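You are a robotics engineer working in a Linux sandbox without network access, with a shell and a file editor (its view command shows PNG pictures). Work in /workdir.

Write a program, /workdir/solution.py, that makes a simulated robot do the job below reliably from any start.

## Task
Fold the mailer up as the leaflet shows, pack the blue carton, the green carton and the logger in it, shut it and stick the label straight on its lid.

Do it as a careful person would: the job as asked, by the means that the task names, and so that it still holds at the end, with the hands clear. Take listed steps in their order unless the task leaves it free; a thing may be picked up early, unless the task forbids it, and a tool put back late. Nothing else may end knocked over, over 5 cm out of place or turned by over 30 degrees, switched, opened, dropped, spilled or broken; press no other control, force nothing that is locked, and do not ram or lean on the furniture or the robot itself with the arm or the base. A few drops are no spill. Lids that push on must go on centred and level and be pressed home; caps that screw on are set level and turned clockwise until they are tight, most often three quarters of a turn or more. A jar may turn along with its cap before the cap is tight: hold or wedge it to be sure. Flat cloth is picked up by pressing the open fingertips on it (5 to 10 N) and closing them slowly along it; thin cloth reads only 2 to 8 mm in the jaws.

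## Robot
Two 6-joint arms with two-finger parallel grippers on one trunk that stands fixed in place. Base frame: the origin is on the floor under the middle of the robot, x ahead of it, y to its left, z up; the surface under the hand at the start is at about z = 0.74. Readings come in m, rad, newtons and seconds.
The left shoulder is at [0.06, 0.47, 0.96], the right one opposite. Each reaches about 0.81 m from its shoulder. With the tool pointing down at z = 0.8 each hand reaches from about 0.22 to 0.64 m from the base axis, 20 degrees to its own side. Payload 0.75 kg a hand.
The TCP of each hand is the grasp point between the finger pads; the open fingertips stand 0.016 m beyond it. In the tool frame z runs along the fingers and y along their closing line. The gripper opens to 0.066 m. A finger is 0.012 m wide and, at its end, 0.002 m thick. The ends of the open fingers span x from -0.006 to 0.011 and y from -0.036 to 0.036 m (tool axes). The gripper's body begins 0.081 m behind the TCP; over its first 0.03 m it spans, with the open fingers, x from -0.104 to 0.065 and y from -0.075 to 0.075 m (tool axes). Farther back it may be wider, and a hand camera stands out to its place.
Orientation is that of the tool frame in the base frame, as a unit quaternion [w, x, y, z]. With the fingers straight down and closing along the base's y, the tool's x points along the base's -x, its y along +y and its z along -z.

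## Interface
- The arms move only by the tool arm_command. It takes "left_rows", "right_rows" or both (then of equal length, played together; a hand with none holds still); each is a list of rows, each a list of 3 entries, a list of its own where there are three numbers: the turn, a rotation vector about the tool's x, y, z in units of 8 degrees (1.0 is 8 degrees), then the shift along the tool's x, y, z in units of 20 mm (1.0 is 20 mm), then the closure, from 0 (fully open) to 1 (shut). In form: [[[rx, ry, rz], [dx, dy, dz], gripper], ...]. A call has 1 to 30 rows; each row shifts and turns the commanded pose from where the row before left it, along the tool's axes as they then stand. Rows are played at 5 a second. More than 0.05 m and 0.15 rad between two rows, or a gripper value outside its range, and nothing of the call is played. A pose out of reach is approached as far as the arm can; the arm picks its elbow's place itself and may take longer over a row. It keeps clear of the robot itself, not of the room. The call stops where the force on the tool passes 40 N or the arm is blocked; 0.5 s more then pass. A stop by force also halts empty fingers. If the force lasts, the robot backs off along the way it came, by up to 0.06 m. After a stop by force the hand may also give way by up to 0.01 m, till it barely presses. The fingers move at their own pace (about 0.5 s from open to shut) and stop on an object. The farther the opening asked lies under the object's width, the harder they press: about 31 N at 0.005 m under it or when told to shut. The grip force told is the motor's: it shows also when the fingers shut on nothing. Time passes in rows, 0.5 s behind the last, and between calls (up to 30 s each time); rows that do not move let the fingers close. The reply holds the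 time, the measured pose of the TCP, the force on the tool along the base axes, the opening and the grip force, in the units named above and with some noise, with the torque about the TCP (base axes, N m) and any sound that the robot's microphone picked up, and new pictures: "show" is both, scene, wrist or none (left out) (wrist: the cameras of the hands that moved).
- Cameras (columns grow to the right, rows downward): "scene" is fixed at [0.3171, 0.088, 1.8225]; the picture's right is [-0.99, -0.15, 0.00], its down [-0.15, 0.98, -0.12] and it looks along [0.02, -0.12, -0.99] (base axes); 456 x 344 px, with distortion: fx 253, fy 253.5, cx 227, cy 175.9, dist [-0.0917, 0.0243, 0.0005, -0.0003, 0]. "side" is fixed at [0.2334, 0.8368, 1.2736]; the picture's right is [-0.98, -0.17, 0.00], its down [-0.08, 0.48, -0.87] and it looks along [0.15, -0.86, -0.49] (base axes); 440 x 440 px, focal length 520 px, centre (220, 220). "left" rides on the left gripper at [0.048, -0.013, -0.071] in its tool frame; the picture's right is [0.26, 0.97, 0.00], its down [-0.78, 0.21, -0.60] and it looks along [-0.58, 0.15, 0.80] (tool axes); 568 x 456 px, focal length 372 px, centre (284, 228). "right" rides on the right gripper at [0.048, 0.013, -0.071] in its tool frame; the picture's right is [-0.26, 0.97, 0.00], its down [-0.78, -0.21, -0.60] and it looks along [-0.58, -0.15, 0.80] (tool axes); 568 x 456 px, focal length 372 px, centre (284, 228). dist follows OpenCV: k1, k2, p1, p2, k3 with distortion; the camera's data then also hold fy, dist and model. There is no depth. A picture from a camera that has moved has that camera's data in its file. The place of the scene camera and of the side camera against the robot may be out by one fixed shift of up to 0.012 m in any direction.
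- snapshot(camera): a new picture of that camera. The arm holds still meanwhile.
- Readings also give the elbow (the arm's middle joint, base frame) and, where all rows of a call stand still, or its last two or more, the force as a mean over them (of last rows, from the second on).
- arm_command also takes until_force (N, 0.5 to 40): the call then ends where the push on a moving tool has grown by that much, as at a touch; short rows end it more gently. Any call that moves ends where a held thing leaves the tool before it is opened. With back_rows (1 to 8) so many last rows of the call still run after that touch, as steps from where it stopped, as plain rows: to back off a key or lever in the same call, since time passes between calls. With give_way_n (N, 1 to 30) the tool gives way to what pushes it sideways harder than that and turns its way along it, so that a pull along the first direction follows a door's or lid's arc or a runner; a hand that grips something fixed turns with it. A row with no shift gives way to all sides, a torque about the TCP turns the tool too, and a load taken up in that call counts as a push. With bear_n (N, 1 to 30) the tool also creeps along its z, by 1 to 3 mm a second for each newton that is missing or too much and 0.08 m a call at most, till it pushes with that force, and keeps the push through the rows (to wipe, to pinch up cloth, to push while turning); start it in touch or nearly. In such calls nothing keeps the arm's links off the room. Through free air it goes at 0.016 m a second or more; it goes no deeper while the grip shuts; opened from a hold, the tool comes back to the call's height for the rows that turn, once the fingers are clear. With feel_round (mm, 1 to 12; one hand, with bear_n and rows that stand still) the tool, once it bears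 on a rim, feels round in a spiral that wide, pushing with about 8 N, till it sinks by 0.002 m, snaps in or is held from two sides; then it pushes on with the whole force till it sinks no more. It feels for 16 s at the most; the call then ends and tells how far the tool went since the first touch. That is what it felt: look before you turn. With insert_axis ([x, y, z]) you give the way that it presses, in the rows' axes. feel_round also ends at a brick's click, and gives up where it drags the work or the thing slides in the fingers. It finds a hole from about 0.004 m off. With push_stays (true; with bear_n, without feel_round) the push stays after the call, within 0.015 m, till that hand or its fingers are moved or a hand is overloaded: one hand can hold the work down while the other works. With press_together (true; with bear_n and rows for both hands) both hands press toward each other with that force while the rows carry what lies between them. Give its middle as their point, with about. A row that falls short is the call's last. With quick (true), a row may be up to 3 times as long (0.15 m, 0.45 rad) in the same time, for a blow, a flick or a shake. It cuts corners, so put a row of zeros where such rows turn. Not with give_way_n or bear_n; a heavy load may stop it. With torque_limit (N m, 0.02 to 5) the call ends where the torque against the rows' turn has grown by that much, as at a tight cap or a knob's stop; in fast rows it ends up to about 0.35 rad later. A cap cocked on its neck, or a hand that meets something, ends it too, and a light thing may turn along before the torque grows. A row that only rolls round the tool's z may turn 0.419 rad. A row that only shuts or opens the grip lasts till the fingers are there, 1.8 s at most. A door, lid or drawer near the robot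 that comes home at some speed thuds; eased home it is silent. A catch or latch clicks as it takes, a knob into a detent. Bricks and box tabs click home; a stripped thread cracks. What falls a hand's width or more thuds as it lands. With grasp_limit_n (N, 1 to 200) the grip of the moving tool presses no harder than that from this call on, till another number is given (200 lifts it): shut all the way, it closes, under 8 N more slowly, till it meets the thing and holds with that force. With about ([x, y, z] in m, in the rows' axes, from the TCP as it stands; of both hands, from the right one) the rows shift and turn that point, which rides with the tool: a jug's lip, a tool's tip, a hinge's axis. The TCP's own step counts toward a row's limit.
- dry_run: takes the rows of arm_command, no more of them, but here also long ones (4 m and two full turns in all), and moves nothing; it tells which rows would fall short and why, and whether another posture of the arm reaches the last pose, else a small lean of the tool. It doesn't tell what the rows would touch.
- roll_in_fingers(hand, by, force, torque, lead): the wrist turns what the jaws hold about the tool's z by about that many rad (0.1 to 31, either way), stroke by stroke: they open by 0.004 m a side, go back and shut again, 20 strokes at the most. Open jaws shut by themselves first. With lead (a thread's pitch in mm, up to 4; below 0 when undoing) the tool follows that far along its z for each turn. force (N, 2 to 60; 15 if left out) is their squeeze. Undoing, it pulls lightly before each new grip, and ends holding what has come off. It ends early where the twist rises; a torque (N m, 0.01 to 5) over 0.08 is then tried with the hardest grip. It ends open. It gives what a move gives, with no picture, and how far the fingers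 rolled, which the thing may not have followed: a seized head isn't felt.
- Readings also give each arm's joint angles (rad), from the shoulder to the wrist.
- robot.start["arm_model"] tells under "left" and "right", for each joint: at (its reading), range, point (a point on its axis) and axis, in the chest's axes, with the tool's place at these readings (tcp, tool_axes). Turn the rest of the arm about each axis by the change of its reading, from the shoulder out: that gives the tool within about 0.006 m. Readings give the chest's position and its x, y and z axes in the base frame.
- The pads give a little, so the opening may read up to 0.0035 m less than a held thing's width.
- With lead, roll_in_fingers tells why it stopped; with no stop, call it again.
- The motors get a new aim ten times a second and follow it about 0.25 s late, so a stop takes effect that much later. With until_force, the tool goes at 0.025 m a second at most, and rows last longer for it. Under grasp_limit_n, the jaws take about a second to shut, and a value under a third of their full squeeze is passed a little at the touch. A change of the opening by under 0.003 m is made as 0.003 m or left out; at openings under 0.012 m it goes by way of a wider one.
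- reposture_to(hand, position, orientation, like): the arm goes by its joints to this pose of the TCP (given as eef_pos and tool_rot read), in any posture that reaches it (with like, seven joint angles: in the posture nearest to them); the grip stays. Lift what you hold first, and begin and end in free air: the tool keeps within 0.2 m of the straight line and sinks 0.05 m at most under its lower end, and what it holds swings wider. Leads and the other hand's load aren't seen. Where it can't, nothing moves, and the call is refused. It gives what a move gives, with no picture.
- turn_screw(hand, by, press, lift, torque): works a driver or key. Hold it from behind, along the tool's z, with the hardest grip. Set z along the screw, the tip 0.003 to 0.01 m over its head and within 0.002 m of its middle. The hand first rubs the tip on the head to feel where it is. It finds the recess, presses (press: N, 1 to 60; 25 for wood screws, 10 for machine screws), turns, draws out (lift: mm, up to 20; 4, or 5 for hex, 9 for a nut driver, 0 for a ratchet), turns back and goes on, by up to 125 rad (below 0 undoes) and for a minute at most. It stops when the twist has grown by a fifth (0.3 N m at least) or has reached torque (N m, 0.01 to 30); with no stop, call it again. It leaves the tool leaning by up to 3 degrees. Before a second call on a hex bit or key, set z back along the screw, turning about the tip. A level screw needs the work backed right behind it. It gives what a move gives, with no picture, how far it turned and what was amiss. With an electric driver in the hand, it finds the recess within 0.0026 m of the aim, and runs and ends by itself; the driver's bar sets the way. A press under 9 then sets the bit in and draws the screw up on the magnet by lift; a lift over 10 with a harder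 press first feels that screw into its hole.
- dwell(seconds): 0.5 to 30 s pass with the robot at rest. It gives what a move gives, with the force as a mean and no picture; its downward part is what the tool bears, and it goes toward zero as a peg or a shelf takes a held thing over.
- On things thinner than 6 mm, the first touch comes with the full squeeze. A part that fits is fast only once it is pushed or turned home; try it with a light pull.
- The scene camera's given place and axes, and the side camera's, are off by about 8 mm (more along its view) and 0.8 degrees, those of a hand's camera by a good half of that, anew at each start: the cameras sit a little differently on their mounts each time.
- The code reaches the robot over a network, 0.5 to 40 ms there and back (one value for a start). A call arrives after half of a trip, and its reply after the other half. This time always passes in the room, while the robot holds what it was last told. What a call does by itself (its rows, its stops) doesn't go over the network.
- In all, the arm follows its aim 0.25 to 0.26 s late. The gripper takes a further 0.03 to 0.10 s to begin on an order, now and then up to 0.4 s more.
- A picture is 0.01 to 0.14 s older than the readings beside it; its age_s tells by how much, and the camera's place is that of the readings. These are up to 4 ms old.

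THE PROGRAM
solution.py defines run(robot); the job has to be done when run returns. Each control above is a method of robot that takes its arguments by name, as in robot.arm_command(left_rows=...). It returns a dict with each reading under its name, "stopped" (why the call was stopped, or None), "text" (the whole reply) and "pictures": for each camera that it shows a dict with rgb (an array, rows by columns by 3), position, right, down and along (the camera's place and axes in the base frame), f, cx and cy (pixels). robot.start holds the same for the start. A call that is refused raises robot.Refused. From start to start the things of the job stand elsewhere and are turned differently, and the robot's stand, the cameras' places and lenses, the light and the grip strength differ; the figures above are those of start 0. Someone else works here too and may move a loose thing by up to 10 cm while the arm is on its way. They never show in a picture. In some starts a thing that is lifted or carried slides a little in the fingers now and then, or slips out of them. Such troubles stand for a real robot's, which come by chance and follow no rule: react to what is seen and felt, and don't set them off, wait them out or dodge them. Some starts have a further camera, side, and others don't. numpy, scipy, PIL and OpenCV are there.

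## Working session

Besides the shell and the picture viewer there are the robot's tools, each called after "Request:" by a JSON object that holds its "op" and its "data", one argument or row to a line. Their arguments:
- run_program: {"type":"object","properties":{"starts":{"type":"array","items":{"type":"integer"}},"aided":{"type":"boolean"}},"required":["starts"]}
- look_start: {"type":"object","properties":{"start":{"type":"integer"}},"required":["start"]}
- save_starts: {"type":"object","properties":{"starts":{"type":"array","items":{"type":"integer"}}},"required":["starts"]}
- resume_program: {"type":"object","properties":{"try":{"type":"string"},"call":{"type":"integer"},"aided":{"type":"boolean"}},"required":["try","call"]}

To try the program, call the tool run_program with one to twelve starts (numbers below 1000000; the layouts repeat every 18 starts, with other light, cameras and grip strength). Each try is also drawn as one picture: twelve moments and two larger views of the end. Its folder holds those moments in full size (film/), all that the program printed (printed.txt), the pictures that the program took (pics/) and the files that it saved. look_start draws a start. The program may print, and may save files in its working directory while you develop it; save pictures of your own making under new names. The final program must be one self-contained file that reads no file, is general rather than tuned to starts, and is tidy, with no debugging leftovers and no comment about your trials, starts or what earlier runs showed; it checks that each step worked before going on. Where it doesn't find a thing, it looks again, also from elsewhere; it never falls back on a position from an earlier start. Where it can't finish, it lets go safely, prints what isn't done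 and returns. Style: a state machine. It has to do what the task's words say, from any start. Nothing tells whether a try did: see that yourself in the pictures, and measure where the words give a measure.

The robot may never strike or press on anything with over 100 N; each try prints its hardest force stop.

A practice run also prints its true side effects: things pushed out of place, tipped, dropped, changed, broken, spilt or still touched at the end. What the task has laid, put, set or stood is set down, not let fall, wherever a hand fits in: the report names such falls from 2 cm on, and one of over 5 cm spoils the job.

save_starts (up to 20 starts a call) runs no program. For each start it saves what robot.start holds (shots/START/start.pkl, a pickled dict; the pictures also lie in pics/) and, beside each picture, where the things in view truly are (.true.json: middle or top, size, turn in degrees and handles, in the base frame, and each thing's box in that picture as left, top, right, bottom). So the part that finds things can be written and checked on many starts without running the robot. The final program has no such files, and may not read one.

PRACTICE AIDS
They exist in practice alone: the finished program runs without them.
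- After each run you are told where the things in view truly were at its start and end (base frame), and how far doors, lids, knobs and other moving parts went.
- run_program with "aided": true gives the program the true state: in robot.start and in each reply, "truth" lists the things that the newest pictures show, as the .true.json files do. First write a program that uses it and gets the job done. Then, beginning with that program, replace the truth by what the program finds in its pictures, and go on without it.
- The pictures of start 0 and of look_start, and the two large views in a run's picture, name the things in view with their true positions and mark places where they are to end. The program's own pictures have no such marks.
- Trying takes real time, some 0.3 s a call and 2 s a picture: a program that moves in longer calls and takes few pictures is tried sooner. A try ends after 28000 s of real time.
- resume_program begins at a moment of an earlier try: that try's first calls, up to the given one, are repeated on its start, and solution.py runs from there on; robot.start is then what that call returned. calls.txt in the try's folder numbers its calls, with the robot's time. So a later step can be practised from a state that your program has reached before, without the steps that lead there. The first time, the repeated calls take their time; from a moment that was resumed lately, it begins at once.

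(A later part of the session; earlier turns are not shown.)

```bash
cd /workdir; cat dev/p5_job.py
```

```text
# ---------------------------------------------------------------- handling

class Hands(Body):
    """Moves in the mailer's frame, one hand holding it down; they can be rehearsed to choose its place."""

    def __init__(self, robot):
        super().__init__(robot)
        self.place = self.room = self.holder = self.rehearsed = None
        self.attempt = 0
        self.angles = {name: 0.0 for name in BLANK if name != 'floor'}

    def rolled(self, hand):
        return rolled(self.angles, hand)

    def rehearse(self, act):
        self.rehearsed = []
        act()
        poses, self.rehearsed, self.holder = self.rehearsed, None, None
        return poses

    def drive(self, ways, **options):
        if not self.move(ways, **options):
            raise Setback('a move was stopped')

    def go(self, hand, way, counter=0.7, **options):
        """Take a hand through poses in the mailer's frame, while the holding hand pushes back."""
        if self.rehearsed is not None:
            self.rehearsed += [(hand, pose) for pose in way]
            return
        ways = {hand: way}
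        if self.holder and self.holder[0] != hand:
            other, held = self.holder
            if any(pose.push[:2].any() for pose in way) or self.arms[other].push[:2].any():
                ways[other] = [held._replace(push=held.push - counter * pose.push * [1, 1, 0]) for pose in way]
        self.drive({name: [placed(pose, self.place) for pose in poses] for name, poses in ways.items()}, **options)

    def work(self, hand, way, step=0.006, **options):
        self.go(hand, way, touching=True, step=step, **options)

    def fly(self, goals):
        """Over everything on the table to poses in the base frame."""
        height = max(0.92, TABLE + folded(self.angles)[:, 2].max() + 0.05)
        for _ in range(2):
            if self.travel({hand: goal._replace(opening=0.0) if hand in self.loads else goal for hand, goal in goals.items()}, height):
                return
            if self.holder:
                break
            self.back_off()
        raise Setback('the way is blocked')

    def approach(self, goals):
        if self.rehearsed is None:
            self.fly({hand: placed(goal, self.place) for hand, goal in goals.items()})
        else:
            self.rehearsed += goals.items()

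    def hover(self, goals):
        """To poses over the mailer, and a last look at it from there."""
        def arrive():
            self.fly({hand: placed(goals[hand], self.place) if hand in goals else aside(hand) for hand in HANDS})

        if self.rehearsed is not None:
            self.rehearsed += goals.items()
            return
        arrive()
        if not self.confirm(goals):
            before = self.place
            self.inspect()
            if apart(before, self.place) > 0.012:
                raise Setback('the mailer has moved')
            arrive()

    def hold(self, hand, pose, force=16):
        self.go(hand, [shifted(pose, 0, 0, 11)])
        pressing = pose._replace(push=pose.push - force * Z)
        self.work(hand, [shifted(pose, 0, 0, 0), pressing], step=0.004)
        self.keep(hand, pressing)

    def keep(self, hand, pressing):
        self.holder = (hand, pressing)
        self.arms[hand].planted = self.rehearsed is None

    def release(self):
        (hand, held), self.holder = self.holder, None
        self.arms[hand].planted = False
        clear = shifted(held, 0, 0, 12)
        self.work(hand, [shifted(held, 0, 0, 0), clear, clear._replace(p=clear.p - 0.07 * clear.R[:, 2])], step=0.025)

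    def wait(self, seconds=6):
        """A bent crease takes its set within a few seconds."""
        if self.rehearsed is None:
            self.take(self.robot.dwell(seconds=seconds))

    def fingertip(self, hand, finger=0):
        """Where a fingertip is, in the terms of reach_to."""
        arm = self.arms[hand]
        p, R = arm.pose()
        tip = p + R @ mm(2.3, SIDE[hand] * finger * (arm.width * 500 + 1), TIP * 1000)
        return 1000 * (tip - origin(self.place)) @ rot(Z, self.place[2]) * [1, SIDE[hand], 1]

    def feel(self, hand, finger):
        return 0 if self.rehearsed is not None else self.fingertip(hand, finger)[2]

    def gauge(self, hand, low, high, trouble):
        """The opening in millimetres, which must lie within the bounds."""
        width = (low + high) / 2 if self.rehearsed is not None else self.arms[hand].width * 1000
        if not low <= width <= high:
            raise Setback(trouble)
        return width

    def back_off(self):
        """Ease off, open empty jaws a little and draw both hands back along their fingers."""
        self.holder = None
        self.loads = {hand: pose for hand, pose in self.loads.items() if self.arms[hand].width > pose.opening - 0.008}
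        ways = {}
        for hand, arm in self.arms.items():
            arm.planted = False
            p, R = arm.pose()
            eased = Pose(p, R, 0.0 if hand in self.loads else min(OPEN, arm.width + 0.012))
            clear = eased._replace(p=arm.raised(p - 0.04 * R[:, 2], R, p[2] + 0.07)) if p[2] < 0.95 else eased
            ways[hand] = [eased] * 3 + [clear]
        self.move(ways, touching=True, step=0.015, grasp_limit_n=200)

    def bring(self, acts, later=None):
        """Choose one of the acts, and move the mailer to where that is within reach and clear of the other things."""
        for _ in range(5):
            k, goal = self.room.choose([self.rehearse(act) for act in acts], self.place, self.angles,
                                       self.rehearse(later) if later else ())
            if goal is self.place or self.loads:
                break
            try:
                (self.drag if self.angles['front'] > 55 and self.angles['lid'] < 60 else self.slide)(goal)
            except Setback as setback:
                print(f'moving the mailer: {setback}')
                self.back_off()
            self.inspect()
        return acts[k]

    def easiest(self, choices, goal):
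        """Of several sets of poses, the one that fits best here and, as far as may be, at the goal."""
        return min(choices, key=lambda poses: max(0.2, *self.room.cost(list(poses.items()), [self.place, goal]) + [0.15, 0]))

    def slide(self, goal):
        """Press on the flat blank, or on the shut mailer's side walls, with both hands and slide it."""
        shut = self.angles['lid'] >= 60
        spots = [(0, 91, 59)] if shut else [(u, v, 3.3) for u in (50, 80, 20, 110, 150) for v in (80, 100, 120) if u < 110 or v < 120]
        tilts = [(22, 5, 0), (22, -6, 0), (12, -6, 0)]
        if goal[0] > self.place[0] + 0.01:     # a finger that is pushed tip first digs in
            tilts = [(18, -18, 0), (20, -12, 0)] + tilts[::-1]
        poses = self.easiest([{hand: reach_to(hand, spot, tilt) for hand in HANDS} for tilt in tilts for spot in spots], goal)
        self.hover({hand: shifted(pose, 0, 0, 80) for hand, pose in poses.items()})
        start, force = self.place, 9

        def at(hand, t, height=0, push=NO_PUSH):
            return placed(shifted(poses[hand], 0, 0, height), start + (goal - start) * t)._replace(push=push)

        self.drive({hand: [at(hand, 0, 11)] for hand in HANDS})
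        self.drive({hand: [at(hand, 0), at(hand, 0, 0, -force * Z)] for hand in HANDS}, step=0.004, touching=True)
        ways = {hand: at(hand, 1).p - at(hand, 0).p for hand in HANDS}
        pulls = {hand: 0.5 * force * unit(way) for hand, way in ways.items()}
        length = max(map(np.linalg.norm, ways.values()))
        for t in np.minimum(1, np.r_[0.003, 0.007, np.arange(0.014, length + 0.02, 0.012)] / length):
            self.drive({hand: [at(hand, t, 0, pulls[hand] - force * Z)] for hand in HANDS}, step=0.005, touching=True)
            for hand, arm in self.arms.items():
                pull = (pulls[hand] + 0.5 * arm.burden()) * [1, 1, 0]
                pulls[hand] = pull * min(1, 0.9 * force / np.linalg.norm(pull))
        self.place = goal
        self.drive({hand: [at(hand, 1, 0, -force * Z), at(hand, 1), at(hand, 1, 70)] for hand in HANDS}, touching=True)

    def drag(self, goal):
        """Pinch the front wall and lead the mailer by it."""
        c, s = cos_sin(self.angles['front'])
        low = 39 if all(map(self.rolled, HANDS)) else 33

        def grip(hand, out=0, opening=30, lift=0):
            at = (-54 - (low + out) * c, 45, 1.4 + (low + out) * s + lift)
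            return reach_to(hand, at, (8, (90 - self.angles['front']) / 2, 90), opening)

        hand, = self.easiest([{hand: grip(hand)} for hand in HANDS], goal)
        self.hover({hand: grip(hand, 55)})
        self.go(hand, [grip(hand)], step=0.012)
        self.work(hand, [grip(hand, 0, 0)], rest=3)
        self.gauge(hand, 0.7, 6, 'the front wall is not between the fingers')
        self.drive({hand: [placed(grip(hand, 0, 0, 1.5), self.place + (goal - self.place) * t) for t in np.linspace(0, 1, 5)]},
                   step=0.01, rest=2)
        self.place = goal
        self.work(hand, [grip(hand, 0, 0), grip(hand)], rest=2)
        self.go(hand, [grip(hand, 60)])


def aside(hand):
    """Drawn back over the robot's own stand, out of the scene camera's way."""
    return placed(reach_to(hand, (145, 235, 250), (0, 0, 80), 66), (0, 0, 0))


def lid_point(lid, along, tuck=0, beyond=0, off=0):
    """(u, z) of a point on the lid, or beyond its far crease on the tuck flap, and off its outer face."""
    c, s = cos_sin(lid)
    point = np.array([54 - along * s, 56.3 + along * c])
    c, s = cos_sin(lid + tuck)
    return point + beyond * np.array([-s, c]) + off * np.array([c, s])


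UPRIGHT = np.array([88.5, 86.7])     # lower end walls block an inner wall with their ears, higher ones with their edges


class Folding(Hands):
    """The acts that fold the mailer."""

    def pry(self, edge, outward, top, squeeze, press, across, hand):
        """Plant one finger on the card, close the other on its edge and tip the hand, so that the panel stays raised."""
        spin, finger = (0, -1) if outward[1] else (90, -outward[0])
        at = (*(np.array(edge) - 61 * np.array(outward)), 2.5)

        def pose(lean, width=66, order=66, force=press, lift=0, across=0):
            return reach_to(hand, np.add(at, lift * Z), (lean * outward[1], -lean * outward[0], spin), width, finger,
                            (0, -across, -force))._replace(opening=order / 1000)

        self.hover({hand: pose(0, force=0, lift=75)})
        self.go(hand, [pose(5.5, force=0, lift=14)])
        self.work(hand, [pose(5.5, force=force, lift=3.7) for force in (0, 12)], step=0.004)
        table = self.feel(hand, -finger)
        self.work(hand, [pose(5.5, force=0, lift=6), pose(0, force=0, lift=4), pose(0, force=0), pose(0, force=12)], step=0.004)
        skim = np.degrees((np.clip(self.feel(hand, finger) - table, 2, 3.4) - 0.35) / 61)     # the free fingertip just clears the table
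        level = skim - 0.5
        self.work(hand, [pose(level), pose(level, 62.5, 62.5)], rest=1)
        level += np.clip(skim - np.degrees((self.feel(hand, finger) - self.feel(hand, -finger)) / 64.5), -0.5, 0.7)
        self.work(hand, [pose(level, 62.5, 62.5), pose(level, 60.5, 52)], rest=4, grasp_limit_n=squeeze + (0, -2, 2)[self.attempt % 3])
        width = self.gauge(hand, 55, 65, 'the finger missed the edge')
        way = [pose(level - t, width - 7 * (1 - cos_sin(t)[0]), 46, across=across) for t in (1, 2, 3, 4, 7, top / 2, top + self.attempt)]
        self.work(hand, way, turn=0.04, rest=15)
        eased = way[-1]._replace(push=way[-1].push / 2)
        opened = eased._replace(opening=OPEN)
        self.work(hand, [eased, opened], rest=1)
        self.work(hand, [shifted(opened, 0, 0, 0), shifted(opened, 0, 0, 70)], step=0.025, grasp_limit_n=200)

    def raise_front(self, hand):
        """Sweep the pried front wall up and past upright with a finger's pad."""
        other, start = OTHER[hand], np.clip(self.angles['front'], 12, 70)
        holder = reach_to(other, (20, 58, 3), (0, 0, 0), 66)

        def pad(u, z, push=(0, 0, 0)):
            return reach_to(hand, (u, 70, z), (25, 7, 90), 66, -1, push)

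        def on_edge(angle):
            c, s = cos_sin(angle)
            return pad(-51 - 54.8 * c, 7 + 54.8 * max(0, s - 0.34) * (0.9 if angle < 50 else 0.8), (5, 0, 2 * (angle > 25)))

        def on_face(angle):
            c, s = cos_sin(angle)
            return pad(-54 - 40 * c - 1.4 * s, 1.4 + 40 * s - 1.4 * c + 3 * (angle > 100), (3 * s, 0, 3 * c))

        self.hover({hand: pad(-118, 90), other: shifted(holder, 0, 0, 100)})
        self.hold(other, holder)
        self.go(hand, [pad(-118, 40), pad(-116, 7)])
        self.work(hand, [shifted(on_edge(start), 0, 0, 0)] + [on_edge(a) for a in (start, 32, 42, 55) if a >= start], step=0.004)
        self.work(hand, [on_face(a) for a in (70, 80, 90, 100, 110, 118, 125, 131, 137)])
        self.wait()
        self.go(hand, [pad(-54, 45), pad(-78, 45), pad(-82, 100)])
        self.release()

    def raise_back(self, hand):
        """Carry the lid over by the side edge of its tuck flap; the back wall goes with it."""
        other, start = OTHER[hand], self.angles['back']

        def edge(angle, out=0, push=0):
            radius, v, lean, swing = (np.interp(angle, (0, 8, 25, 60, 90, 120, 142), row) for row in (
                (186, 186, 184, 182, 176, 170, 165), (74, 66, 54, 52, 52, 52, 52),
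                (42, 50, 62, 62, 58, 45, 35), (0, 0, 0, -8, -15, -18, -20)))
            c, s = cos_sin(angle)
            return reach_to(hand, (54 + radius * c, v + out, 1.4 + radius * s), (lean, 0, 0, swing), 66, 1, (0, -push, 0))

        def sweep(*angles):
            self.work(hand, [edge(a, push=np.interp(a, (8, 30), (2, 0))) for a in angles], step=0.015)

        def under(v, z, push=(0, 0, 0)):
            return reach_to(hand, (240, v, z), (42, 0, 0), 66, 1, push)

        beside = reach_to(other, (-10, 185, 3), (10, 0, -90), 66)
        if start < 25:
            floor = reach_to(other, (-5, 30, 3), (15, 0, -90), 30)
            self.hover({hand: under(92, 90), other: shifted(floor, 0, 0, 110)})
            self.hold(other, floor)
            self.go(hand, [under(92, 10)])
            self.work(hand, [under(90, 2), under(90, 1, (0, 0, -3))], step=0.002)
            z = np.clip(self.feel(hand, 1), -1.5, 4) + 1
            self.work(hand, [under(90, z), under(74, z), under(74, z, (0, -2, 0))], step=0.004)
            sweep(4, 8, 16, 25, 36, 48, 60, 70, 78)
            self.wait(4)
            sweep(66, 54, 42, 30)
            self.release()
            self.go(other, [shifted(floor, 0, 20 * SIDE[other], 110), shifted(beside, 0, 0, 110)])
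        else:
            self.hover({hand: shifted(edge(start - 12, 110), 0, 0, 40), other: shifted(beside, 0, 0, 110)})
            self.go(hand, [edge(start - 12, 70), edge(start - 12)])
        self.hold(other, beside)
        sweep(*(a for a in (40, 50, 60, 70, 80, 90, 100, 110, 120, 130, 141) if a > start - 12))
        self.wait()
        sweep(130, 118, 106, 94, 82, 70, 64)
        self.go(hand, [shifted(edge(64, 138), 0, 0, 20)])
        self.release()

    def fold_ear(self, wall, hand):
        """Push an ear round past its place with a fingertip."""
        back = wall == 'back'
        sign, other = (1 if back else -1), OTHER[hand]
        c, s = cos_sin(self.angles[wall])
        inward, hinge = np.array([-sign * s, 0, c]), np.array([sign * (54 + 24 * c), 92.4, 1.4 + 24 * s])

        def finger(angle, out=0, up=0):
            c, s = cos_sin(angle)
            at = hinge + np.interp(angle, (0, 90, 150), (41, 38, 34)) * (c * Y + s * inward) + \
                np.interp(angle, (0, 90), (2, 6)) * (s * Y - c * inward) + [0, out, up]
            if not back:
                return reach_to(hand, at, (10, np.interp(angle, (0, 60), (-6, 0)), 90), 0, 1)
            tilt = (np.interp(angle, (25, 60, 90), (30, 16, 12)), np.interp(angle, (0, 30, 60, 100), (0, 4, 12, 17)), 90)
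            return reach_to(hand, at, tilt, np.interp(angle, (40, 90), (66, 30)), 1)

        first, peak = (-22, 136) if back else (-50, 132)
        holder = reach_to(other, (-7, 112, 3), (0, 19, 0), 66)
        self.hover({other: shifted(holder, 0, 0, 110), hand: finger(first, 45 if back else 10, 90)})
        self.hold(other, holder)
        self.go(hand, [finger(first, 45, 15), finger(first, 20)] if back else [finger(first, 10)])
        peak += 5 * self.attempt
        self.work(hand, [finger(a) for a in (*range(first, 30, 13), *range(30, peak - 3, 8), peak)], step=0.012)
        self.wait()
        self.work(hand, [finger(a) for a in (120, 105, 90, 75, 58)], step=0.012)
        self.go(hand, [finger(58, 30, 45), finger(58, 35, 80)])
        self.release()

    def raise_side(self, hand):
        """Slip a finger under the pried side flap and lift it."""
        other = OTHER[hand]

        def under(v, z, push=0):
            return reach_to(hand, (-6, v, z), (32, 0, 0), 66, 1, (0, -push, 0))

        def lift(angle):
            c, s = cos_sin(angle)
            radius = np.interp(angle, (0, 20, 60, 90), (107, 106, 98, 95))
            inward, upward = np.interp(angle, (20, 50), (2, 0)), np.interp(angle, (0, 10), (0, 1.4))
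            return reach_to(hand, (-6, 95.8 + radius * c + 1.4 * s, radius * s),
                            (np.interp(angle, (20, 70), (32, 22)), np.interp(angle, (20, 70), (0, 10)), 0),
                            np.interp(angle, (50, 90), (66, 35)), 1, (0, -inward * c - upward * s, upward * c - inward * s))

        holder = reach_to(other, (-10, 45, 3), (0, 3, -90), 40)
        self.hover({other: shifted(holder, 0, 0, 110), hand: under(218, 90)})
        self.hold(other, holder)
        self.go(hand, [under(218, 12)])
        self.work(hand, [under(218, 4), under(204, 4, 1)], step=0.003)
        self.work(hand, [lift(a) for a in (4, 8, 14, 20, 30, 40, 50, 60, 70, 80, 90, 96)])
        self.wait(5)
        self.go(hand, [reach_to(hand, (-6, v, z), (22, 10, 0), 35, 1)
                       for v, z in ((130, 88), (170, 70), (190, 75), (235, 85), (235, 140))], step=0.012)
        self.release()

    def hold_ears(self, hand, goals):
        """Press on the upper edges of one side's ears till the end walls are seen to stand nearly upright."""
        def on_ears(angles, force, v, lift=0):
            tips = []
            for sign, angle, along in zip((-1, 1), angles, (41, 28)):
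                c, s = cos_sin(angle)
                height = 37 + (49.6 - along) * 0.596
                tips.append(np.array([sign * (54 + height * c - along * s), 1.4 + height * s + along * c]))
            (u, z), span = (tips[0] + tips[1]) / 2, tips[1] - tips[0]
            return reach_to(hand, (u, v, z + lift), (20, 0, -85, np.degrees(np.arctan2(span[1], span[0]))),
                            np.linalg.norm(span) - 2, 0, (0, -0.15 * force, -force))

        start, aim = np.array([self.angles['front'], self.angles['back']]), UPRIGHT + 3
        first = (98, 95, 96.5)[self.attempt % 3]
        self.hover({hand: on_ears(start, 0, first + 1, 70)})
        self.go(hand, [on_ears(start, 0, first + 1, 8)])
        self.work(hand, [on_ears(start + (aim - start) * share, force, v) for share, force, v in (
            (0, 3, first), (0, 4, 85), (0.1, 10, 85), (0.4, 15, 85), (0.8, 18, 85), (1, 18, 85))], step=0.003, rest=1)
        for allowed in (2, 2.8, 3.5):
            self.keep(hand, on_ears(aim, 18, 85))
            lack = UPRIGHT - self.end_walls(OTHER[hand]) if self.rehearsed is None else np.zeros(2)
            if np.abs(lack).max() < allowed:
                return self.approach(goals)
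            if lack.max() > 8 or allowed > 3:
                raise Setback('the front and back walls do not come upright')
            aim = aim + np.clip(lack, -3.5, 3.5)
            self.work(hand, [on_ears(aim, 18, 85)], step=0.02, rest=1)

    def hold_wall(self, hand, goals):
        """Hover with one hand over its finished side wall, then hold the mailer down there."""
        holder = reach_to(hand, (-20, 94, 60), (38, 0, 90), 40)
        self.hover({hand: shifted(holder, 0, 16 * SIDE[hand], 72), **goals})
        self.hold(hand, holder, 18)

    def roll_side(self, hand):
        """Stand a side wall up, roll its inner wall over the ears and pinch the two together."""
        other = OTHER[hand]

        def outside(v, z, push=0):
            return reach_to(hand, (-16, v, z), (30, 10, 0), 52, -1, (0, -push, 0))

        def over(angle):
            c, s = cos_sin(angle)
            radius = np.interp(angle, (0, 90, 120, 160), (38, 38, 40, 43))
            v = np.interp(angle, (20, 100), (95.8, 89.2)) - radius * s + 2.4 * c
            z = np.interp(angle, (20, 100), (62, 56)) + radius * c + 2.4 * s
            lean = np.interp(angle, (70, 90, 120, 150, 160), (30, 25, 10, -4, -10))
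            backing = np.interp(angle, (60, 85), (103, 98)) + max(0, -np.tan(np.radians(lean))) * (57 - z)
            opening = np.clip((backing - v) / cos_sin(lean)[0] - 2, 0, 66) if angle > 55 else 52
            push = (0, -3 * max(c, 0) - np.interp(angle, (60, 90, 130), (0, 1.5, 0)), -3 * s - np.interp(angle, (120, 150), (0, 2)))
            return reach_to(hand, (np.interp(angle, (90, 150), (-16, -9)), v, z),
                            (lean, np.interp(angle, (0, 60, 90, 120), (10, 13, 17, 24)), 0), opening, -1, push)

        def pinch(v, z, width, order, force=0):
            return reach_to(hand, (-9, v, z), (-10, 24, 0), width, 1, (0, 0, -force))._replace(opening=order / 1000)

        def behind(v, z, lean, push=0):
            return reach_to(hand, (-16, v, z), (lean, 17, 0), 66, 1, (0, -push, 0))

        hooked = self.angles[hand + ' top'] + self.angles[hand + ' inner'] > 50
        hold, self.clicks = self.hold_wall if self.rolled(other) else self.hold_ears, 0
        if hooked:
            hold(other, {hand: behind(165, 100, 40)})
            self.go(hand, [behind(165, 50, 40), behind(150, 30, 40)])
            self.work(hand, [behind(128, 35, 40, 1), behind(112, 42, 33, 2), behind(100, 45, 25, 2)])
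        else:
            hold(other, {hand: outside(190, 120)})
            self.go(hand, [outside(190, 100), outside(185, 62)])
            self.work(hand, [outside(150, 90), outside(125, 94, 2)], step=0.008)
        self.work(hand, [over(a) for a in (0, 15, 30, 45, *range(60, 161, 10)) if a >= 80 * hooked], counter=0.6)
        self.work(hand, [pinch(*row) for row in ((104, 21, 28, 26), (103, 20, 23, 18), (102, 19, 17, 10), (101, 18, 11, 0))], rest=3)
        self.work(hand, [pinch(102, 18, 12, 0), pinch(102, 16, 12, 0, 18)], rest=3, grasp_limit_n=10)
        self.work(hand, [pinch(*row) for row in ((102, 16, 12, 12, 5), (104, 16, 16, 16, 2), (108, 20, 30, 30), (108, 24, 66, 66))],
                  grasp_limit_n=200)
        if self.clicks and not self.rolled(other):     # an ear may cling to the finger on it, so hold the floor down while that lifts
            self.work(hand, [pinch(108, 14, 66, 66), pinch(108, 14, 66, 66, 18)], step=0.004)
            self.release()
            self.work(hand, [pinch(108, 24, 66, 66)])
        self.work(hand, [behind(104, 45, 25), behind(114, 44, 33), behind(132, 38, 40), behind(158, 42, 40), behind(165, 100, 40)], step=0.012)
        if self.holder:
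            self.release()

    def lock_side(self, hand):
        """Press on a rolled wall's top till its tabs click into the floor."""
        def top(z, force=0):
            return reach_to(hand, (-12, 91, z), (10, 10, 90), 0, 0, (0, 0, -force))

        self.hover({hand: top(110)})
        self.go(hand, [top(67)])
        self.work(hand, [top(58), top(58, 22 + 2 * self.attempt)], step=0.003, rest=2)
        self.work(hand, [top(58), top(120)], step=0.025)

    def fold_wing(self, hand):
        """Pinch a wing of the upright lid and turn it about its crease."""
        name = hand + ' wing'
        R, t = panel_poses({**self.angles, name: 0})['lid']
        hinge, axis = R @ BLANK[name][1] + t, R @ BLANK[name][2]
        lid = self.angles['back'] + self.angles['lid'] - 90

        def grip(angle, opening=0, up=0):
            u, z = lid_point(lid, 68 + up)
            return turned(reach_to(hand, (u, 113.4, z), (12, 0, 90, lid), opening), hinge, rot(axis, angle))

        start = np.clip(self.angles[name], 0, 90)
        self.hold_wall(OTHER[hand], {hand: grip(start, 40, 60)})
        self.go(hand, [grip(start, 40)], step=0.015)
        self.work(hand, [grip(start)], rest=3)
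        self.gauge(hand, 0.7, 6, 'the wing is not between the fingers')
        self.work(hand, [grip(a) for a in np.linspace(start, 152 + 4 * self.attempt, 11)], step=0.025)
        self.wait()
        self.work(hand, [grip(a) for a in (130, 115, 100, 84)] + [grip(84, 25)], step=0.025, rest=2)
        self.go(hand, [grip(84, 25, 60)])
        self.release()

    def fold_tuck(self, hand):
        """Pinch the tuck flap and bend it over, while the lid leans back to make room for the hand."""
        def grip(lid, tuck, opening=0, beyond=22, push=0):
            u, z = lid_point(lid, 105.4, tuck, beyond)
            return reach_to(hand, (u, 25, z), (18, 0, 90, lid + tuck), opening, 0, (push, 0, 0))

        lid, tuck = self.angles['back'] + self.angles['lid'] - 90, self.angles['tuck']
        self.hold_wall(OTHER[hand], {hand: grip(lid, tuck, 44, 80)})
        self.go(hand, [grip(lid, tuck, 44)], step=0.015)
        self.work(hand, [grip(lid, tuck)], rest=3)
        self.gauge(hand, 0.7, 6, 'the tuck flap is not between the fingers')
        self.work(hand, [grip(lid + (-33 - lid) * t ** 1.2, tuck + (96 - tuck) * t, push=min(4, 8 * t))
                         for t in np.linspace(0, 1, 7)[1:]], step=0.012)
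        self.wait()
        self.work(hand, [grip(-25, 80), grip(-12, 54), grip(-12, 54, 25)], step=0.015, rest=2)
        self.go(hand, [grip(-12, 54, 25, 75)])
        self.release()

    def shut_lid(self, hand):
        """Lead the lid down with a finger on the tuck flap, squeeze the flap in behind the front wall, and press the lid home."""
        def astride(lid, tuck, on_tuck=0, on_lid=0, squeeze=True, off=0):
            near, far = lid_point(lid, 105.4, tuck, 33, 1.4 + off), lid_point(lid, 80, off=1.4)
            span = far - near
            push = -on_tuck * np.array(cos_sin(lid + tuck)) - on_lid * np.array(cos_sin(lid))
            swing, opening = (np.degrees(np.arctan2(span[1], span[0])), np.linalg.norm(span) - 2) if squeeze else (0, 55)
            return reach_to(hand, (near[0], 25, near[1]), (10, 0, 90, swing), opening, -1, (push[0], 0, push[1]))

        def on_lid(lid, swing, force, off=0):
            (u, z), (c, s) = lid_point(lid, 80, off=1.4 + off), cos_sin(lid)
            return reach_to(hand, (u, 25, z), (10, 0, 90, swing), 50, 1, (-force * c, 0, -force * s))

        lid, tuck = self.angles['back'] + self.angles['lid'] - 90, np.clip(self.angles['tuck'], 45, 80)
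        self.hold_wall(OTHER[hand], {hand: astride(lid, tuck, squeeze=False, off=35)})
        self.go(hand, [astride(lid, tuck, squeeze=False, off=8)])
        self.work(hand, [astride(lid + (52 - lid) * t, tuck + (max(tuck, 66) - tuck) * t, 3, squeeze=False)
                         for t in np.linspace(0.2, 1, 5)], step=0.007)
        self.work(hand, [astride(*row) for row in ((52, 72, 4), (52, 80, 5), (52, 90, 5, 1), (53, 102, 6, 2), (55, 114, 6, 3),
                                                   (59, 114, 6, 3), (63, 113, 6, 3), (68, 110, 6, 3))], step=0.005, rest=2)
        self.work(hand, [on_lid(*row) for row in ((68, 38, 3), (68, 10, 3), (75, 5, 4), (83, 0, 4), (90, 0, 5), (91, 0, 8))], step=0.005)
        self.wait()
        self.work(hand, [on_lid(90, 0, 0), on_lid(90, 0, 0, 80)], step=0.02)
        self.release()
```

```bash
cd /workdir; cat dev/p6_run.py dev/p7_main.py
```

```text
# ---------------------------------------------------------------- packing and labelling

BERTHS = {'blue carton': 1, 'green carton': -1, 'logger': 0}     # left, right and between them
LABEL_AT = (1.3, -20, 57)
STIFF, BITE = 30, 14     # the label's end that stays straight, and how much of it the pads take
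STATIONS = ((0.38, 0.35), (0.3, 0.46), (0.5, 0.42), (0.48, 0.18), (0.3, 0.18))     # where a hand's camera searches its side


def relative(thing, to):
    return Thing((thing.p - to.p) @ to.R, to.R.T @ thing.R)


def absolute(thing, to):
    return Thing(to.p + to.R @ thing.p, to.R @ thing.R)


def carrying(held, p, R, opening=0.0):
    """The hand's pose that brings a held thing to a position, in millimetres, and an orientation."""
    R = R @ held.R.T
    return Pose(mm(*p) - R @ held.p, R, opening / 1000)


def item_grip(size):
    """Where an item sits in the hand that takes it by its long sides, leaning back."""
    depth = 9 if size[2] < 19 else 11 if size[2] < 25 else 13
    return relative(Thing(np.zeros(3), np.eye(3)), reach_to('left', (0, 0, size[2] / 2 - depth), (0, 15, 180)))


def label_tool(pitch, turn):
    """The hand's orientation to the label, with its pads pitched down and its fingers turned in the pads' plane."""
    pads = rot(Y, pitch)
    return frame(pads @ rot(Z, turn) @ X, -pads @ Z)


def pinch_label(label, pitch, turn, opening, back=0, up=0, ahead=0):
    """The hand astride the label's free end, its pads pitched down; as it closes, the lower pad rises and bends the end up."""
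    pads, R = rot(Y, pitch), label_tool(pitch, turn)
    gap = max(opening - 2, 0)
    below = np.clip((pads @ [BITE, 0, gap])[2] - 1, 0, 7)
    c, s = cos_sin(max(0, pitch - np.degrees(np.arctan2(gap, BITE))))
    tip = mm(STIFF * (1 - c) - LABEL[0] / 2 + ahead, 0, STIFF * s - below + up) + pads @ mm(BITE, 0, 0)
    return Pose(label.p + label.R @ (tip - R @ mm(2.3, opening / 2, TIP * 1000 + back)), label.R @ R, opening / 1000)


class Packing(Folding):
    """The acts that fill and label the mailer."""

    def __init__(self, robot):
        super().__init__(robot)
        self.things, self.sizes = {}, dict(ITEMS, label=LABEL)
        self.grip = self.label_at = None

    def aim_camera(self, hand, target, distance, tilt):
        arm = self.arms[hand]
        R = reach_to(hand, (0, 0, 0), tilt).R
        p = target - R @ (arm.mount[0] @ unit([0, -0.2, 1]) * distance + arm.mount[1])
        return Pose(arm.raised(p, R, 0.86), R, OPEN)

    def watch(self, hand, at, distance):
        """A pose in the mailer's frame from which the hand's camera looks at a point from the side."""
        R = reach_to(hand, at, (28, -16, 92)).R
        mount = self.arms[hand].mount
        return Pose(mm(*at) - R @ (mount[0] @ unit([0, -0.25, 1]) * distance + mount[1]), R, OPEN)

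    def spot(self, name, picture):
        """Note where the label or an item lies, if the picture shows it."""
        found = find_label(picture) if name == 'label' else find_item(picture, name)
        if found:
            self.things[name], self.sizes[name] = found
        return bool(found)

    def search(self, name, hand):
        """Look for a thing where it was last seen, then all over this hand's side of the table, then over the other."""
        stations = [(hand, self.things[name].p)] if name in self.things else []
        stations += [(side, np.array([x, SIDE[side] * y, TABLE + 0.04])) for side in (hand, OTHER[hand]) for x, y in STATIONS]
        for side, target in stations:
            self.fly({side: self.aim_camera(side, target, 0.33, (-5, 0, 65)), OTHER[side]: aside(OTHER[side])})
            if self.spot(name, self.look(side)):
                return
        raise Trouble(f'the {name} is nowhere to be seen')

    def cramped(self, pose):
        """By how much a hand comes too near the robot's stand."""
        return 0.008 - self.room.gap(hand_points(pose.opening) @ pose.R.T + pose.p, False).min()

    def nudge(self, name, by):
        """Put two fingertips behind an item and push it so many millimetres away from the robot's stand."""
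        hand, item, size = 'left', self.things[name], np.array(self.sizes[name])
        behind = np.min((size[:2] / 2 + 12) / np.maximum(np.abs(item.R[0, :2]), 0.01))
        start = placed(reach_to(hand, (-behind, 0, BOARD[2] + 7), (0, -22, 0), 20), (*item.p[:2], 0))
        self.fly({hand: shifted(start, 30, 0, 100)})
        self.drive({hand: [shifted(start, 20, 0, 60), shifted(start, 0, 0, 26), start,
                           shifted(start, by + 7, 0, 0), shifted(start, by, 0, 0), shifted(start, by, 0, 70)]}, step=0.005)
        self.things[name] = item._replace(p=item.p + mm(by, 0, 0))

    def fetch(self, name):
        """Hover over an item till it is seen to lie where it was expected, then grip it and lift it."""
        hand = 'left'

        def grips(lift, opening):
            item = self.things[name]
            return [carrying(item_grip(self.sizes[name]), 1000 * item.p + lift * Z, item.R @ rot(Z, half), opening) for half in (0, 180)]

        def grip(lift, opening):
            return min(grips(lift, opening), key=lambda pose: np.linalg.norm(pose.R - chosen.R))

        for _ in range(6):
            chosen = min(grips(0, 60), key=lambda pose: max(0, self.arms[hand].strain(pose.p, pose.R)) + 20 * max(0, self.cramped(pose)))
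            self.fly({hand: grip(85, 66), OTHER[hand]: aside(OTHER[hand])})
            if not self.spot(name, self.look(hand)):
                self.search(name, hand)
            elif np.linalg.norm(grip(0, 60).p - chosen.p) < 0.012 and np.linalg.norm(grip(0, 60).R - chosen.R) < 0.3:
                lack = next((by for by in range(0, 80, 4) if self.cramped(shifted(grip(0, 60), by, 0, 0)) <= 0), 80)
                if lack == 0:
                    break
                self.nudge(name, lack + 6)
        else:
            raise Setback(f'the {name} cannot be gripped where it lies')
        width = self.sizes[name][1]
        self.drive({hand: [grip(30, width + 18)]})
        self.drive({hand: [grip(0, width + 18)]}, step=0.006)
        self.drive({hand: [grip(0, 0)]}, touching=True, rest=3)
        self.gauge(hand, width - 5, width + 2, f'the {name} is not between the fingers')
        self.loads[hand] = grip(0, width)
        self.drive({hand: [grip(30, 0)]}, step=0.01)

    def sight_held(self, hand, name, held, camera, shifts, turns):
        """Where a carried thing sits in the hand."""
        tool, near = Thing(*self.arms[hand].pose()), camera == hand
        size = np.subtract(self.sizes[name], 1.3 * near)     # from so near, rounded edges make it look smaller
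        thing, share = fit_box([self.look(camera)], name, size, absolute(held, tool), shifts, turns, (70, 40) * near + (24, 14, 8, 5, 3))
        if share < 0.3:
            self.put_back()
            raise Setback(f'the {name} is not seen to sit in the fingers')
        return relative(thing, tool)

    def pack(self, name):
        """Carry an item over and lower it to the floor; by a side wall the hand leans in, to keep its finger off the wall."""
        hand, side = 'left', BERTHS[name]
        if self.rehearsed is None and hand not in self.loads:
            self.fetch(name)
        _, width, height = self.sizes[name]
        held, R = item_grip(self.sizes[name]), rot(X, 12 * side)

        def at(lift, opening=0, u=1):
            return carrying(held, np.array([u, 33 * side or -2.5, CARD * 1000 + lift]) + R @ [0, side * width / 2, height / 2], R, opening)

        self.hover({hand: at(95, u=-20), 'right': self.watch('right', (0, -20, 40), 0.38)})
        self.go(hand, [at(72)], step=0.012)
        self.gauge(hand, width - 5, width + 2, f'the {name} has slipped out of the fingers')
        if self.rehearsed is None:
            held = self.sight_held(hand, name, held, hand, (10, 1, 4), (0.5, 6, 1))
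        self.go(hand, [at(66), at(36)], step=0.008)
        for lift in (22, 10, 0):
            self.work(hand, [at(lift)], step=0.003, rest=1)
            if self.rehearsed is None and self.arms[hand].pose()[0][2] > self.arms[hand].aimed()[0][2] + 0.006:
                lift += 5
                break
        self.work(hand, [at(lift), at(lift, width + 6)], rest=3)
        if self.rehearsed is None:
            del self.loads[hand]
        self.go(hand, [at(lift + 25, width + 6)], step=0.008)
        self.go(hand, [at(60, width + 6, -4), at(105, width + 6, -22)])

    def label_grip(self):
        """The flattest pitch of the pads, and their turn, with which the hand gets at the label."""
        def cost(grip):
            poses = [pinch_label(self.things['label'], *grip, *row) for row in rows]
            gap = min(self.room.gap(hand_points(pose.opening) @ pose.R.T + pose.p, False).min() for pose in poses)
            strain = self.arms['right'].strain(np.array([pose.p for pose in poses]), np.array([pose.R for pose in poses])).max()
            return max(0.4, (0.014 - gap) / 0.01, strain) + grip[0] / 60 + abs(grip[1]) / 150

        rows = [(66, 30, up) for up in (45, 28, 12, 0)] + [(66,), (34,), (22,)] + [(0, 0, up) for up in range(0, 106, 21)]
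        return min(((pitch, turn) for pitch in range(52, 73, 2) for turn in range(-30, 31, 5)), key=cost)

    def peel_label(self):
        """Pinch the label's free end and draw it off the feeder."""
        hand, ahead = 'right', (-1.5, 0.5, -3.5, 2, -1.5)[self.attempt]

        def pinch(opening, back=0, up=0):
            return pinch_label(self.things['label'], *self.grip, opening, back, up, ahead)

        for _ in range(4):
            before, self.grip = self.things['label'], self.label_grip()
            self.fly({hand: pinch(66, 30, 45), OTHER[hand]: aside(OTHER[hand])})
            if not self.spot('label', self.look(hand)):
                self.search('label', hand)
            elif np.linalg.norm(self.things['label'].p - before.p) < 0.012:
                break
        else:
            raise Setback('the label is not seen from close by')
        self.drive({hand: [pinch(66, 30, 12)]}, step=0.012)
        self.spot('label', self.look(hand))
        self.drive({hand: [pinch(66, 30), pinch(66)]}, step=0.006)
        self.drive({hand: [pinch(opening) for opening in (*range(62, 5, -4), 0)]}, touching=True, rest=4)
        if self.arms[hand].width > 0.004:
            self.drive({hand: [pinch(opening) for opening in (22, 34, 66)] + [pinch(66, 30), pinch(66, 30, 45)]}, step=0.008, touching=True)
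            raise Setback("the label's end has not come flat between the pads")
        self.loads[hand] = pinch(0)
        self.drive({hand: [pinch(0, 0, up) for up in (10, 25, 50, 105)]}, step=0.006, touching=True)

    def stick_label(self):
        """Set the label's far edge on the lid, lay the rest down, and draw the finger out from under it."""
        hand, other, pitch = 'right', 'left', 48
        (u, v, z), half, limp = LABEL_AT, LABEL[0] / 2, LABEL[0] - STIFF
        if self.rehearsed is None and hand not in self.loads:
            self.peel_label()
        tool = label_tool(pitch, self.grip[1])
        hanging = tool.T @ rot(Y, pitch + 5)
        held = Thing(mm(2.3, 0, TIP * 1000) + hanging @ mm(half - BITE, 0, 0), hanging)

        def edge(lift, ahead=0, opening=0):
            slope = rot(Y, np.degrees(np.arcsin(-(tool @ held.R)[2, 0])))
            at = np.array([u + half + ahead, v, z + lift]) - half * slope @ X - opening / 2 * tool[:, 1]
            return carrying(held, at, slope, opening)

        def laid(height, back=0, opening=0):
            c, s = cos_sin(pitch + 6)
            return edge(height - limp * s, limp * c - np.sqrt((limp - 0.6) ** 2 - height ** 2) - back, opening)

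        def press(lift):
            return reach_to(other, (u + 28, v, z + 1 + lift), (42, -18 + min(0, self.grip[1]) / 4, 60), 0)

        self.hover({hand: edge(30), other: self.watch(other, (u + 20, v, z + 15), 0.27)})
        for lift in (12, 5):
            if self.rehearsed is None:
                held = self.sight_held(hand, 'label', held, other, (6, 3, 1.5), (1.5, 2, 3))
            self.go(hand, [edge(lift)], step=0.006)
        self.work(hand, [edge(0)] + [laid(height) for height in (42, 34, 25, 16, 8, 1)], step=0.002)
        if self.rehearsed is None:
            del self.loads[hand]
        self.go(other, [press(60)])
        self.hold(other, press(0), 8)
        self.work(hand, [laid(1, 0, 14)], rest=2)
        self.work(hand, [laid(0, 28, 14)], step=0.003)
        self.go(hand, [shifted(laid(0, 33, 14), 0, 0, 50)])
        self.release()

    def smooth_label(self, hand):
        """Press the label down all over."""
        u, v, _ = self.label_at

        def dab(across, opening, lift, force=0):
            at = (u, SIDE[hand] * (v + across), LABEL_AT[2] + 1.5 + lift)
            return reach_to(hand, at, (22, 0, 90), opening, 0, (0, 0, -force))

        self.hover({hand: dab(0, 12, 60)})
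        for across, opening in ((0, 12), (0, 64), (-19, 64), (-19, 12), (19, 12), (19, 64)):
            self.go(hand, [dab(across, opening, 8)], rest=1)
            self.work(hand, [dab(across, opening, *row) for row in ((0, 0), (0, 7), (0, 7), (0, 0), (8, 0))], step=0.004)
        self.go(hand, [dab(19, 64, 60)])
        self.smoothed = self.rehearsed is None

    def put_back(self):
        """Set whatever a hand carries down where it was taken."""
        for hand, pose in list(self.loads.items()):
            self.fly({hand: shifted(pose, 0, 0, 60)})
            self.drive({hand: [shifted(pose, 0, 0, 2)._replace(opening=0.0)]}, step=0.006, touching=True)
            opened = shifted(pose, 0, 0, 2)._replace(opening=pose.opening + 0.016)
            del self.loads[hand]
            self.drive({hand: [opened] * 3 + [shifted(opened, 0, 0, 70)]}, step=0.012, touching=True)


# ---------------------------------------------------------------- the job

State = namedtuple('State', 'name acts done outcomes tries later audible', defaults=[[{}], 4, None, False])
SURVEY = ((60, 90, 0.30, (0, 0, 0)), (30, 110, 0.24, (10, -20, -35)), (70, 60, 0.30, (18, -8, 80)),
          (40, 60, 0.25, (45, -25, 0)), (20, 100, 0.24, (5, -20, 115)))


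class Job(Packing):
    """The states of the job, and the looking that tells whether each is reached."""

    def __init__(self, robot):
        super().__init__(robot)
        self.pictures, self.smoothed = [], False

    def find_blank(self):
        """Look for the flat blank from above, with the hands drawn back, or else spread wide."""
        for goal in (aside, lambda hand: shifted(aside(hand), 100, 300 * SIDE[hand], 0)):
            self.fly({hand: goal(hand) for hand in HANDS})
            picture = self.look('scene')
            place, score = find_flat_blank(picture)
            if score > 0.5:
                return place, picture
        raise Setback('the flat mailer is not to be seen')

    def calibrate_on_blank(self):
        """Calibrate the arms and the cameras on pictures of the blank, and return these."""
        place, picture = self.find_blank()
        pictures = [picture] + [self.look(name) for name in self.fixed if name != 'scene']
        for hand in HANDS:
            for u, v, distance, tilt in SURVEY:
                target = placed(reach_to(hand, (u, v, -16), (0, 0, 0)), place).p
                self.fly({hand: self.aim_camera(hand, target, distance + 0.02 * self.attempt, tilt)})
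                pictures.append(self.look(hand))
            self.fly({hand: aside(hand)})
        if apart(place, self.find_blank()[0]) > 0.012:
            raise Setback('the mailer has moved')
        self.place = calibrate(self, pictures, place)
        self.pictures = pictures + [dict(prepare(self.robot.start['pictures'][name]), name=name) for name in self.fixed]
        for picture in self.pictures:
            picture['pose'] = self.fixed.get(picture['name']) or self.arms[picture['name']].camera(picture['q'])

    def survey(self):
        """Find the mailer, the items and the label, and map what stands on the table."""
        if self.place is None:
            self.calibrate_on_blank()
        for name in (*ITEMS, 'label'):
            self.search(name, 'right' if name == 'label' else 'left')
        self.room = Room(self.arms, find_taken(self.pictures, self.things['green carton']), self.things['label'])
        self.grip = self.label_grip()

    def inspect(self, outcomes=({},)):
        """Measure the mailer's place and creases; where the pictures do not bear the result out, look again from elsewhere."""
        for distance, tilt in ((0.36, (11, 5, 65)), (0.44, (0, 0, 40)), (0.42, (5, -8, 100))):
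            targets = {hand: reach_to(hand, (20, 70 if self.angles[hand + ' outer'] < 60 else 25, 20), (0, 0, 0)) for hand in HANDS}
            self.fly({hand: self.aim_camera(hand, placed(targets[hand], self.place).p, distance, tilt) for hand in HANDS})
            self.pictures = [self.look(name) for name in (*HANDS, 'scene')]
            place, angles, wrong = find_mailer(self.pictures, self.place, self.angles, outcomes)
            moved, self.place = apart(place, self.place), place
            if wrong < 0.2 and moved < 0.05:
                self.angles = angles
                return
        raise Trouble('the mailer does not look as it should')

    def confirm(self, hands):
        """Whether the mailer seems to lie where it was last seen."""
        pictures = [self.look(name) for name in (*hands, 'scene')[:2]]
        place, _, poses = fit_mailer(pictures, self.place, self.angles, [], (20, 12, 6, 3))
        return apart(place, self.place) < 0.006 and mismatch(pictures, poses, self.angles) < 0.3

    def end_walls(self, hand):
        """The angles of the front and the back wall, as one hand sees them while the other holds them."""
        self.fly({hand: self.aim_camera(hand, origin(self.place) + mm(0, 0, 20), 0.36, (11, 5, 65))})
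        pictures = [self.look(hand), self.look('scene')]
        poses = [seen_from(self.place, picture['pose']) for picture in pictures]
        guesses = [{**self.angles, 'front': a, 'back': b} for a in range(72, 93, 4) for b in range(72, 93, 4)]
        angles = fit_mailer(pictures, self.place, max(guesses, key=partial(likeness, pictures, poses)), ['front', 'back', 'lid'], (12, 6, 3, 3))[1]
        return np.array([angles['front'], angles['back']])

    def edge_height(self, name):
        R, t = panel_poses(self.angles)[name]
        return 1000 * (BLANK[name][3] @ R.T + t)[:, 2].max() - CARD * 500

    def packed(self, name):
        return not self.loads and shows_inside(self.pictures[:2], self.place, name)

    def labelled(self):
        """Whether the label lies on the lid, straight and within its edges."""
        mailer = Thing(origin(self.place), rot(Z, self.place[2]))
        label, share = fit_box(self.pictures[:2], 'label', LABEL, absolute(Thing(mm(*LABEL_AT), np.eye(3)), mailer), (10, 10, 1), (0, 0, 6))
        label = relative(label, mailer)
        self.label_at = 1000 * label.p
        return share > 0.45 and abs(label.R[1, 0]) < 0.14 and abs(label.p[0]) < 0.015

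    def states(self):
        def bend(title, acts, name, least, expected):
            """The more often a crease has been worked, the less is asked of it."""
            outcomes = [{name: angle} for angle in (expected, *range(0, 118 if expected > 78 else 93, 6))]
            return State(title, acts, lambda: self.angles[name] >= least - 2 * self.attempt, outcomes)

        def pry(title, acts, name):
            return bend(title, acts, name, 0, 15)._replace(done=lambda: self.edge_height(name) >= (11 if name == 'front' else 7), tries=7)

        def either(act, *arguments):
            return [partial(act, *arguments, hand) for hand in HANDS]

        def roll(hand, first):
            upright = {'front': 88, 'back': 86, hand + ' outer': 90, hand + ' top': 84, hand + ' inner': 96,
                       **{f'{side} {wall} ear': 84 if first and side != hand else 90 for side in HANDS for wall in ('front', 'back')}}
            sprung = [{hand + ' outer': a, hand + ' top': b, hand + ' inner': b + 14} for a in range(30, 91, 10) for b in range(0, 64, 7)]
            return [State(f'roll the {hand} inner wall in', [partial(self.roll_side, hand)], partial(self.rolled, hand),
                          [upright] + sprung, 6, audible=True),
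                    State(f'lock the {hand} side wall', [partial(self.lock_side, hand)], lambda: self.clicks >= 2 or self.attempt > 2)]

        bent = [{'tuck': 52, 'lid': -10}] + [{'lid': a, 'tuck': b} for a in range(-24, 25, 8) for b in range(10, 91, 10)]
        shut = [{'lid': 90, 'tuck': 88, 'left wing': 89, 'right wing': 89}]
        shut += [{'lid': a, 'tuck': b} for a in range(-20, 76, 7) for b in (55, 70, 85)]
        return [
            State('survey the table', [self.survey], lambda: self.room is not None),
            *(pry(f'pry the {hand} side flap', [partial(self.pry, (0, 210.6), (0, 1), 36, 10, 18, 0, hand)], hand + ' inner') for hand in HANDS),
            pry('pry the front wall', either(self.pry, (-108.8, 75), (-1, 0), 38, 10, 18, 0), 'front'),
            bend('raise the front wall', either(self.raise_front), 'front', 68, 76),
            pry('pry the tuck flap', either(self.pry, (263, 40), (1, 0), 25, 11, 24, 3), 'tuck'),
            bend('raise the back wall', either(self.raise_back), 'back', 68, 77),
            *(bend(f'fold the {hand} {wall} ear in', [partial(self.fold_ear, wall, hand)], f'{hand} {wall} ear', 70, 79)
              for hand in HANDS for wall in ('back', 'front')),
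            *(bend(f'raise the {hand} side wall', [partial(self.raise_side, hand)], hand + ' outer', 28, 43) for hand in HANDS[::-1]),
            *roll('left', True), *roll('right', False),
            *(State(f'pack the {name}', [partial(self.pack, name)], partial(self.packed, name), tries=5) for name in ITEMS),
            *(bend(f'fold the {hand} wing in', [partial(self.fold_wing, hand)], hand + ' wing', 76, 85) for hand in HANDS),
            bend('bend the tuck flap', either(self.fold_tuck), 'tuck', 42, 52)._replace(outcomes=bent),
            State('shut the lid', either(self.shut_lid), lambda: self.angles['lid'] > 85, shut, later=self.stick_label),
            State('stick the label on', [self.stick_label], self.labelled, tries=5),
            State('smooth the label', either(self.smooth_label), lambda: self.labelled() and self.smoothed, tries=2)]

    def achieve(self, state):
        """Act and look, till the state's goal is seen to hold."""
        self.attempt = 0
        while not state.done():
            if self.attempt == state.tries:
                raise Trouble(f'it did not work in {state.tries} attempts')
            outcomes = [{}, *state.outcomes]
            try:
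                (self.bring(state.acts, state.later) if self.room else state.acts[0])()
                outcomes = state.outcomes
            except Setback as setback:
                print(f'{state.name}: {setback}')
                self.back_off()
            if self.room:
                self.inspect(state.outcomes[:1] if state.audible and self.clicks else outcomes)
            self.attempt += 1

    def work_through(self):
        """Go through the states in order; return the names of those that are not done."""
        states = self.states()
        for k, state in enumerate(states):
            try:
                self.achieve(state)
            except (Trouble, Setback) as trouble:
                print(f'could not {state.name}: {trouble}')
                return [state.name for state in states[k:]]
        return []

    def finish(self):
        """Let go of everything and draw the hands back."""
        for step in (self.back_off, self.put_back, lambda: self.fly({hand: aside(hand) for hand in HANDS})):
            try:
                step()
            except Setback as trouble:
                print(f'while drawing back: {trouble}')


def run(robot):
    job = Job(robot)
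    undone = job.work_through()
    job.finish()
    print('not done: ' + '; '.join(undone) if undone else 'the mailer is folded, packed, shut and labelled')
```

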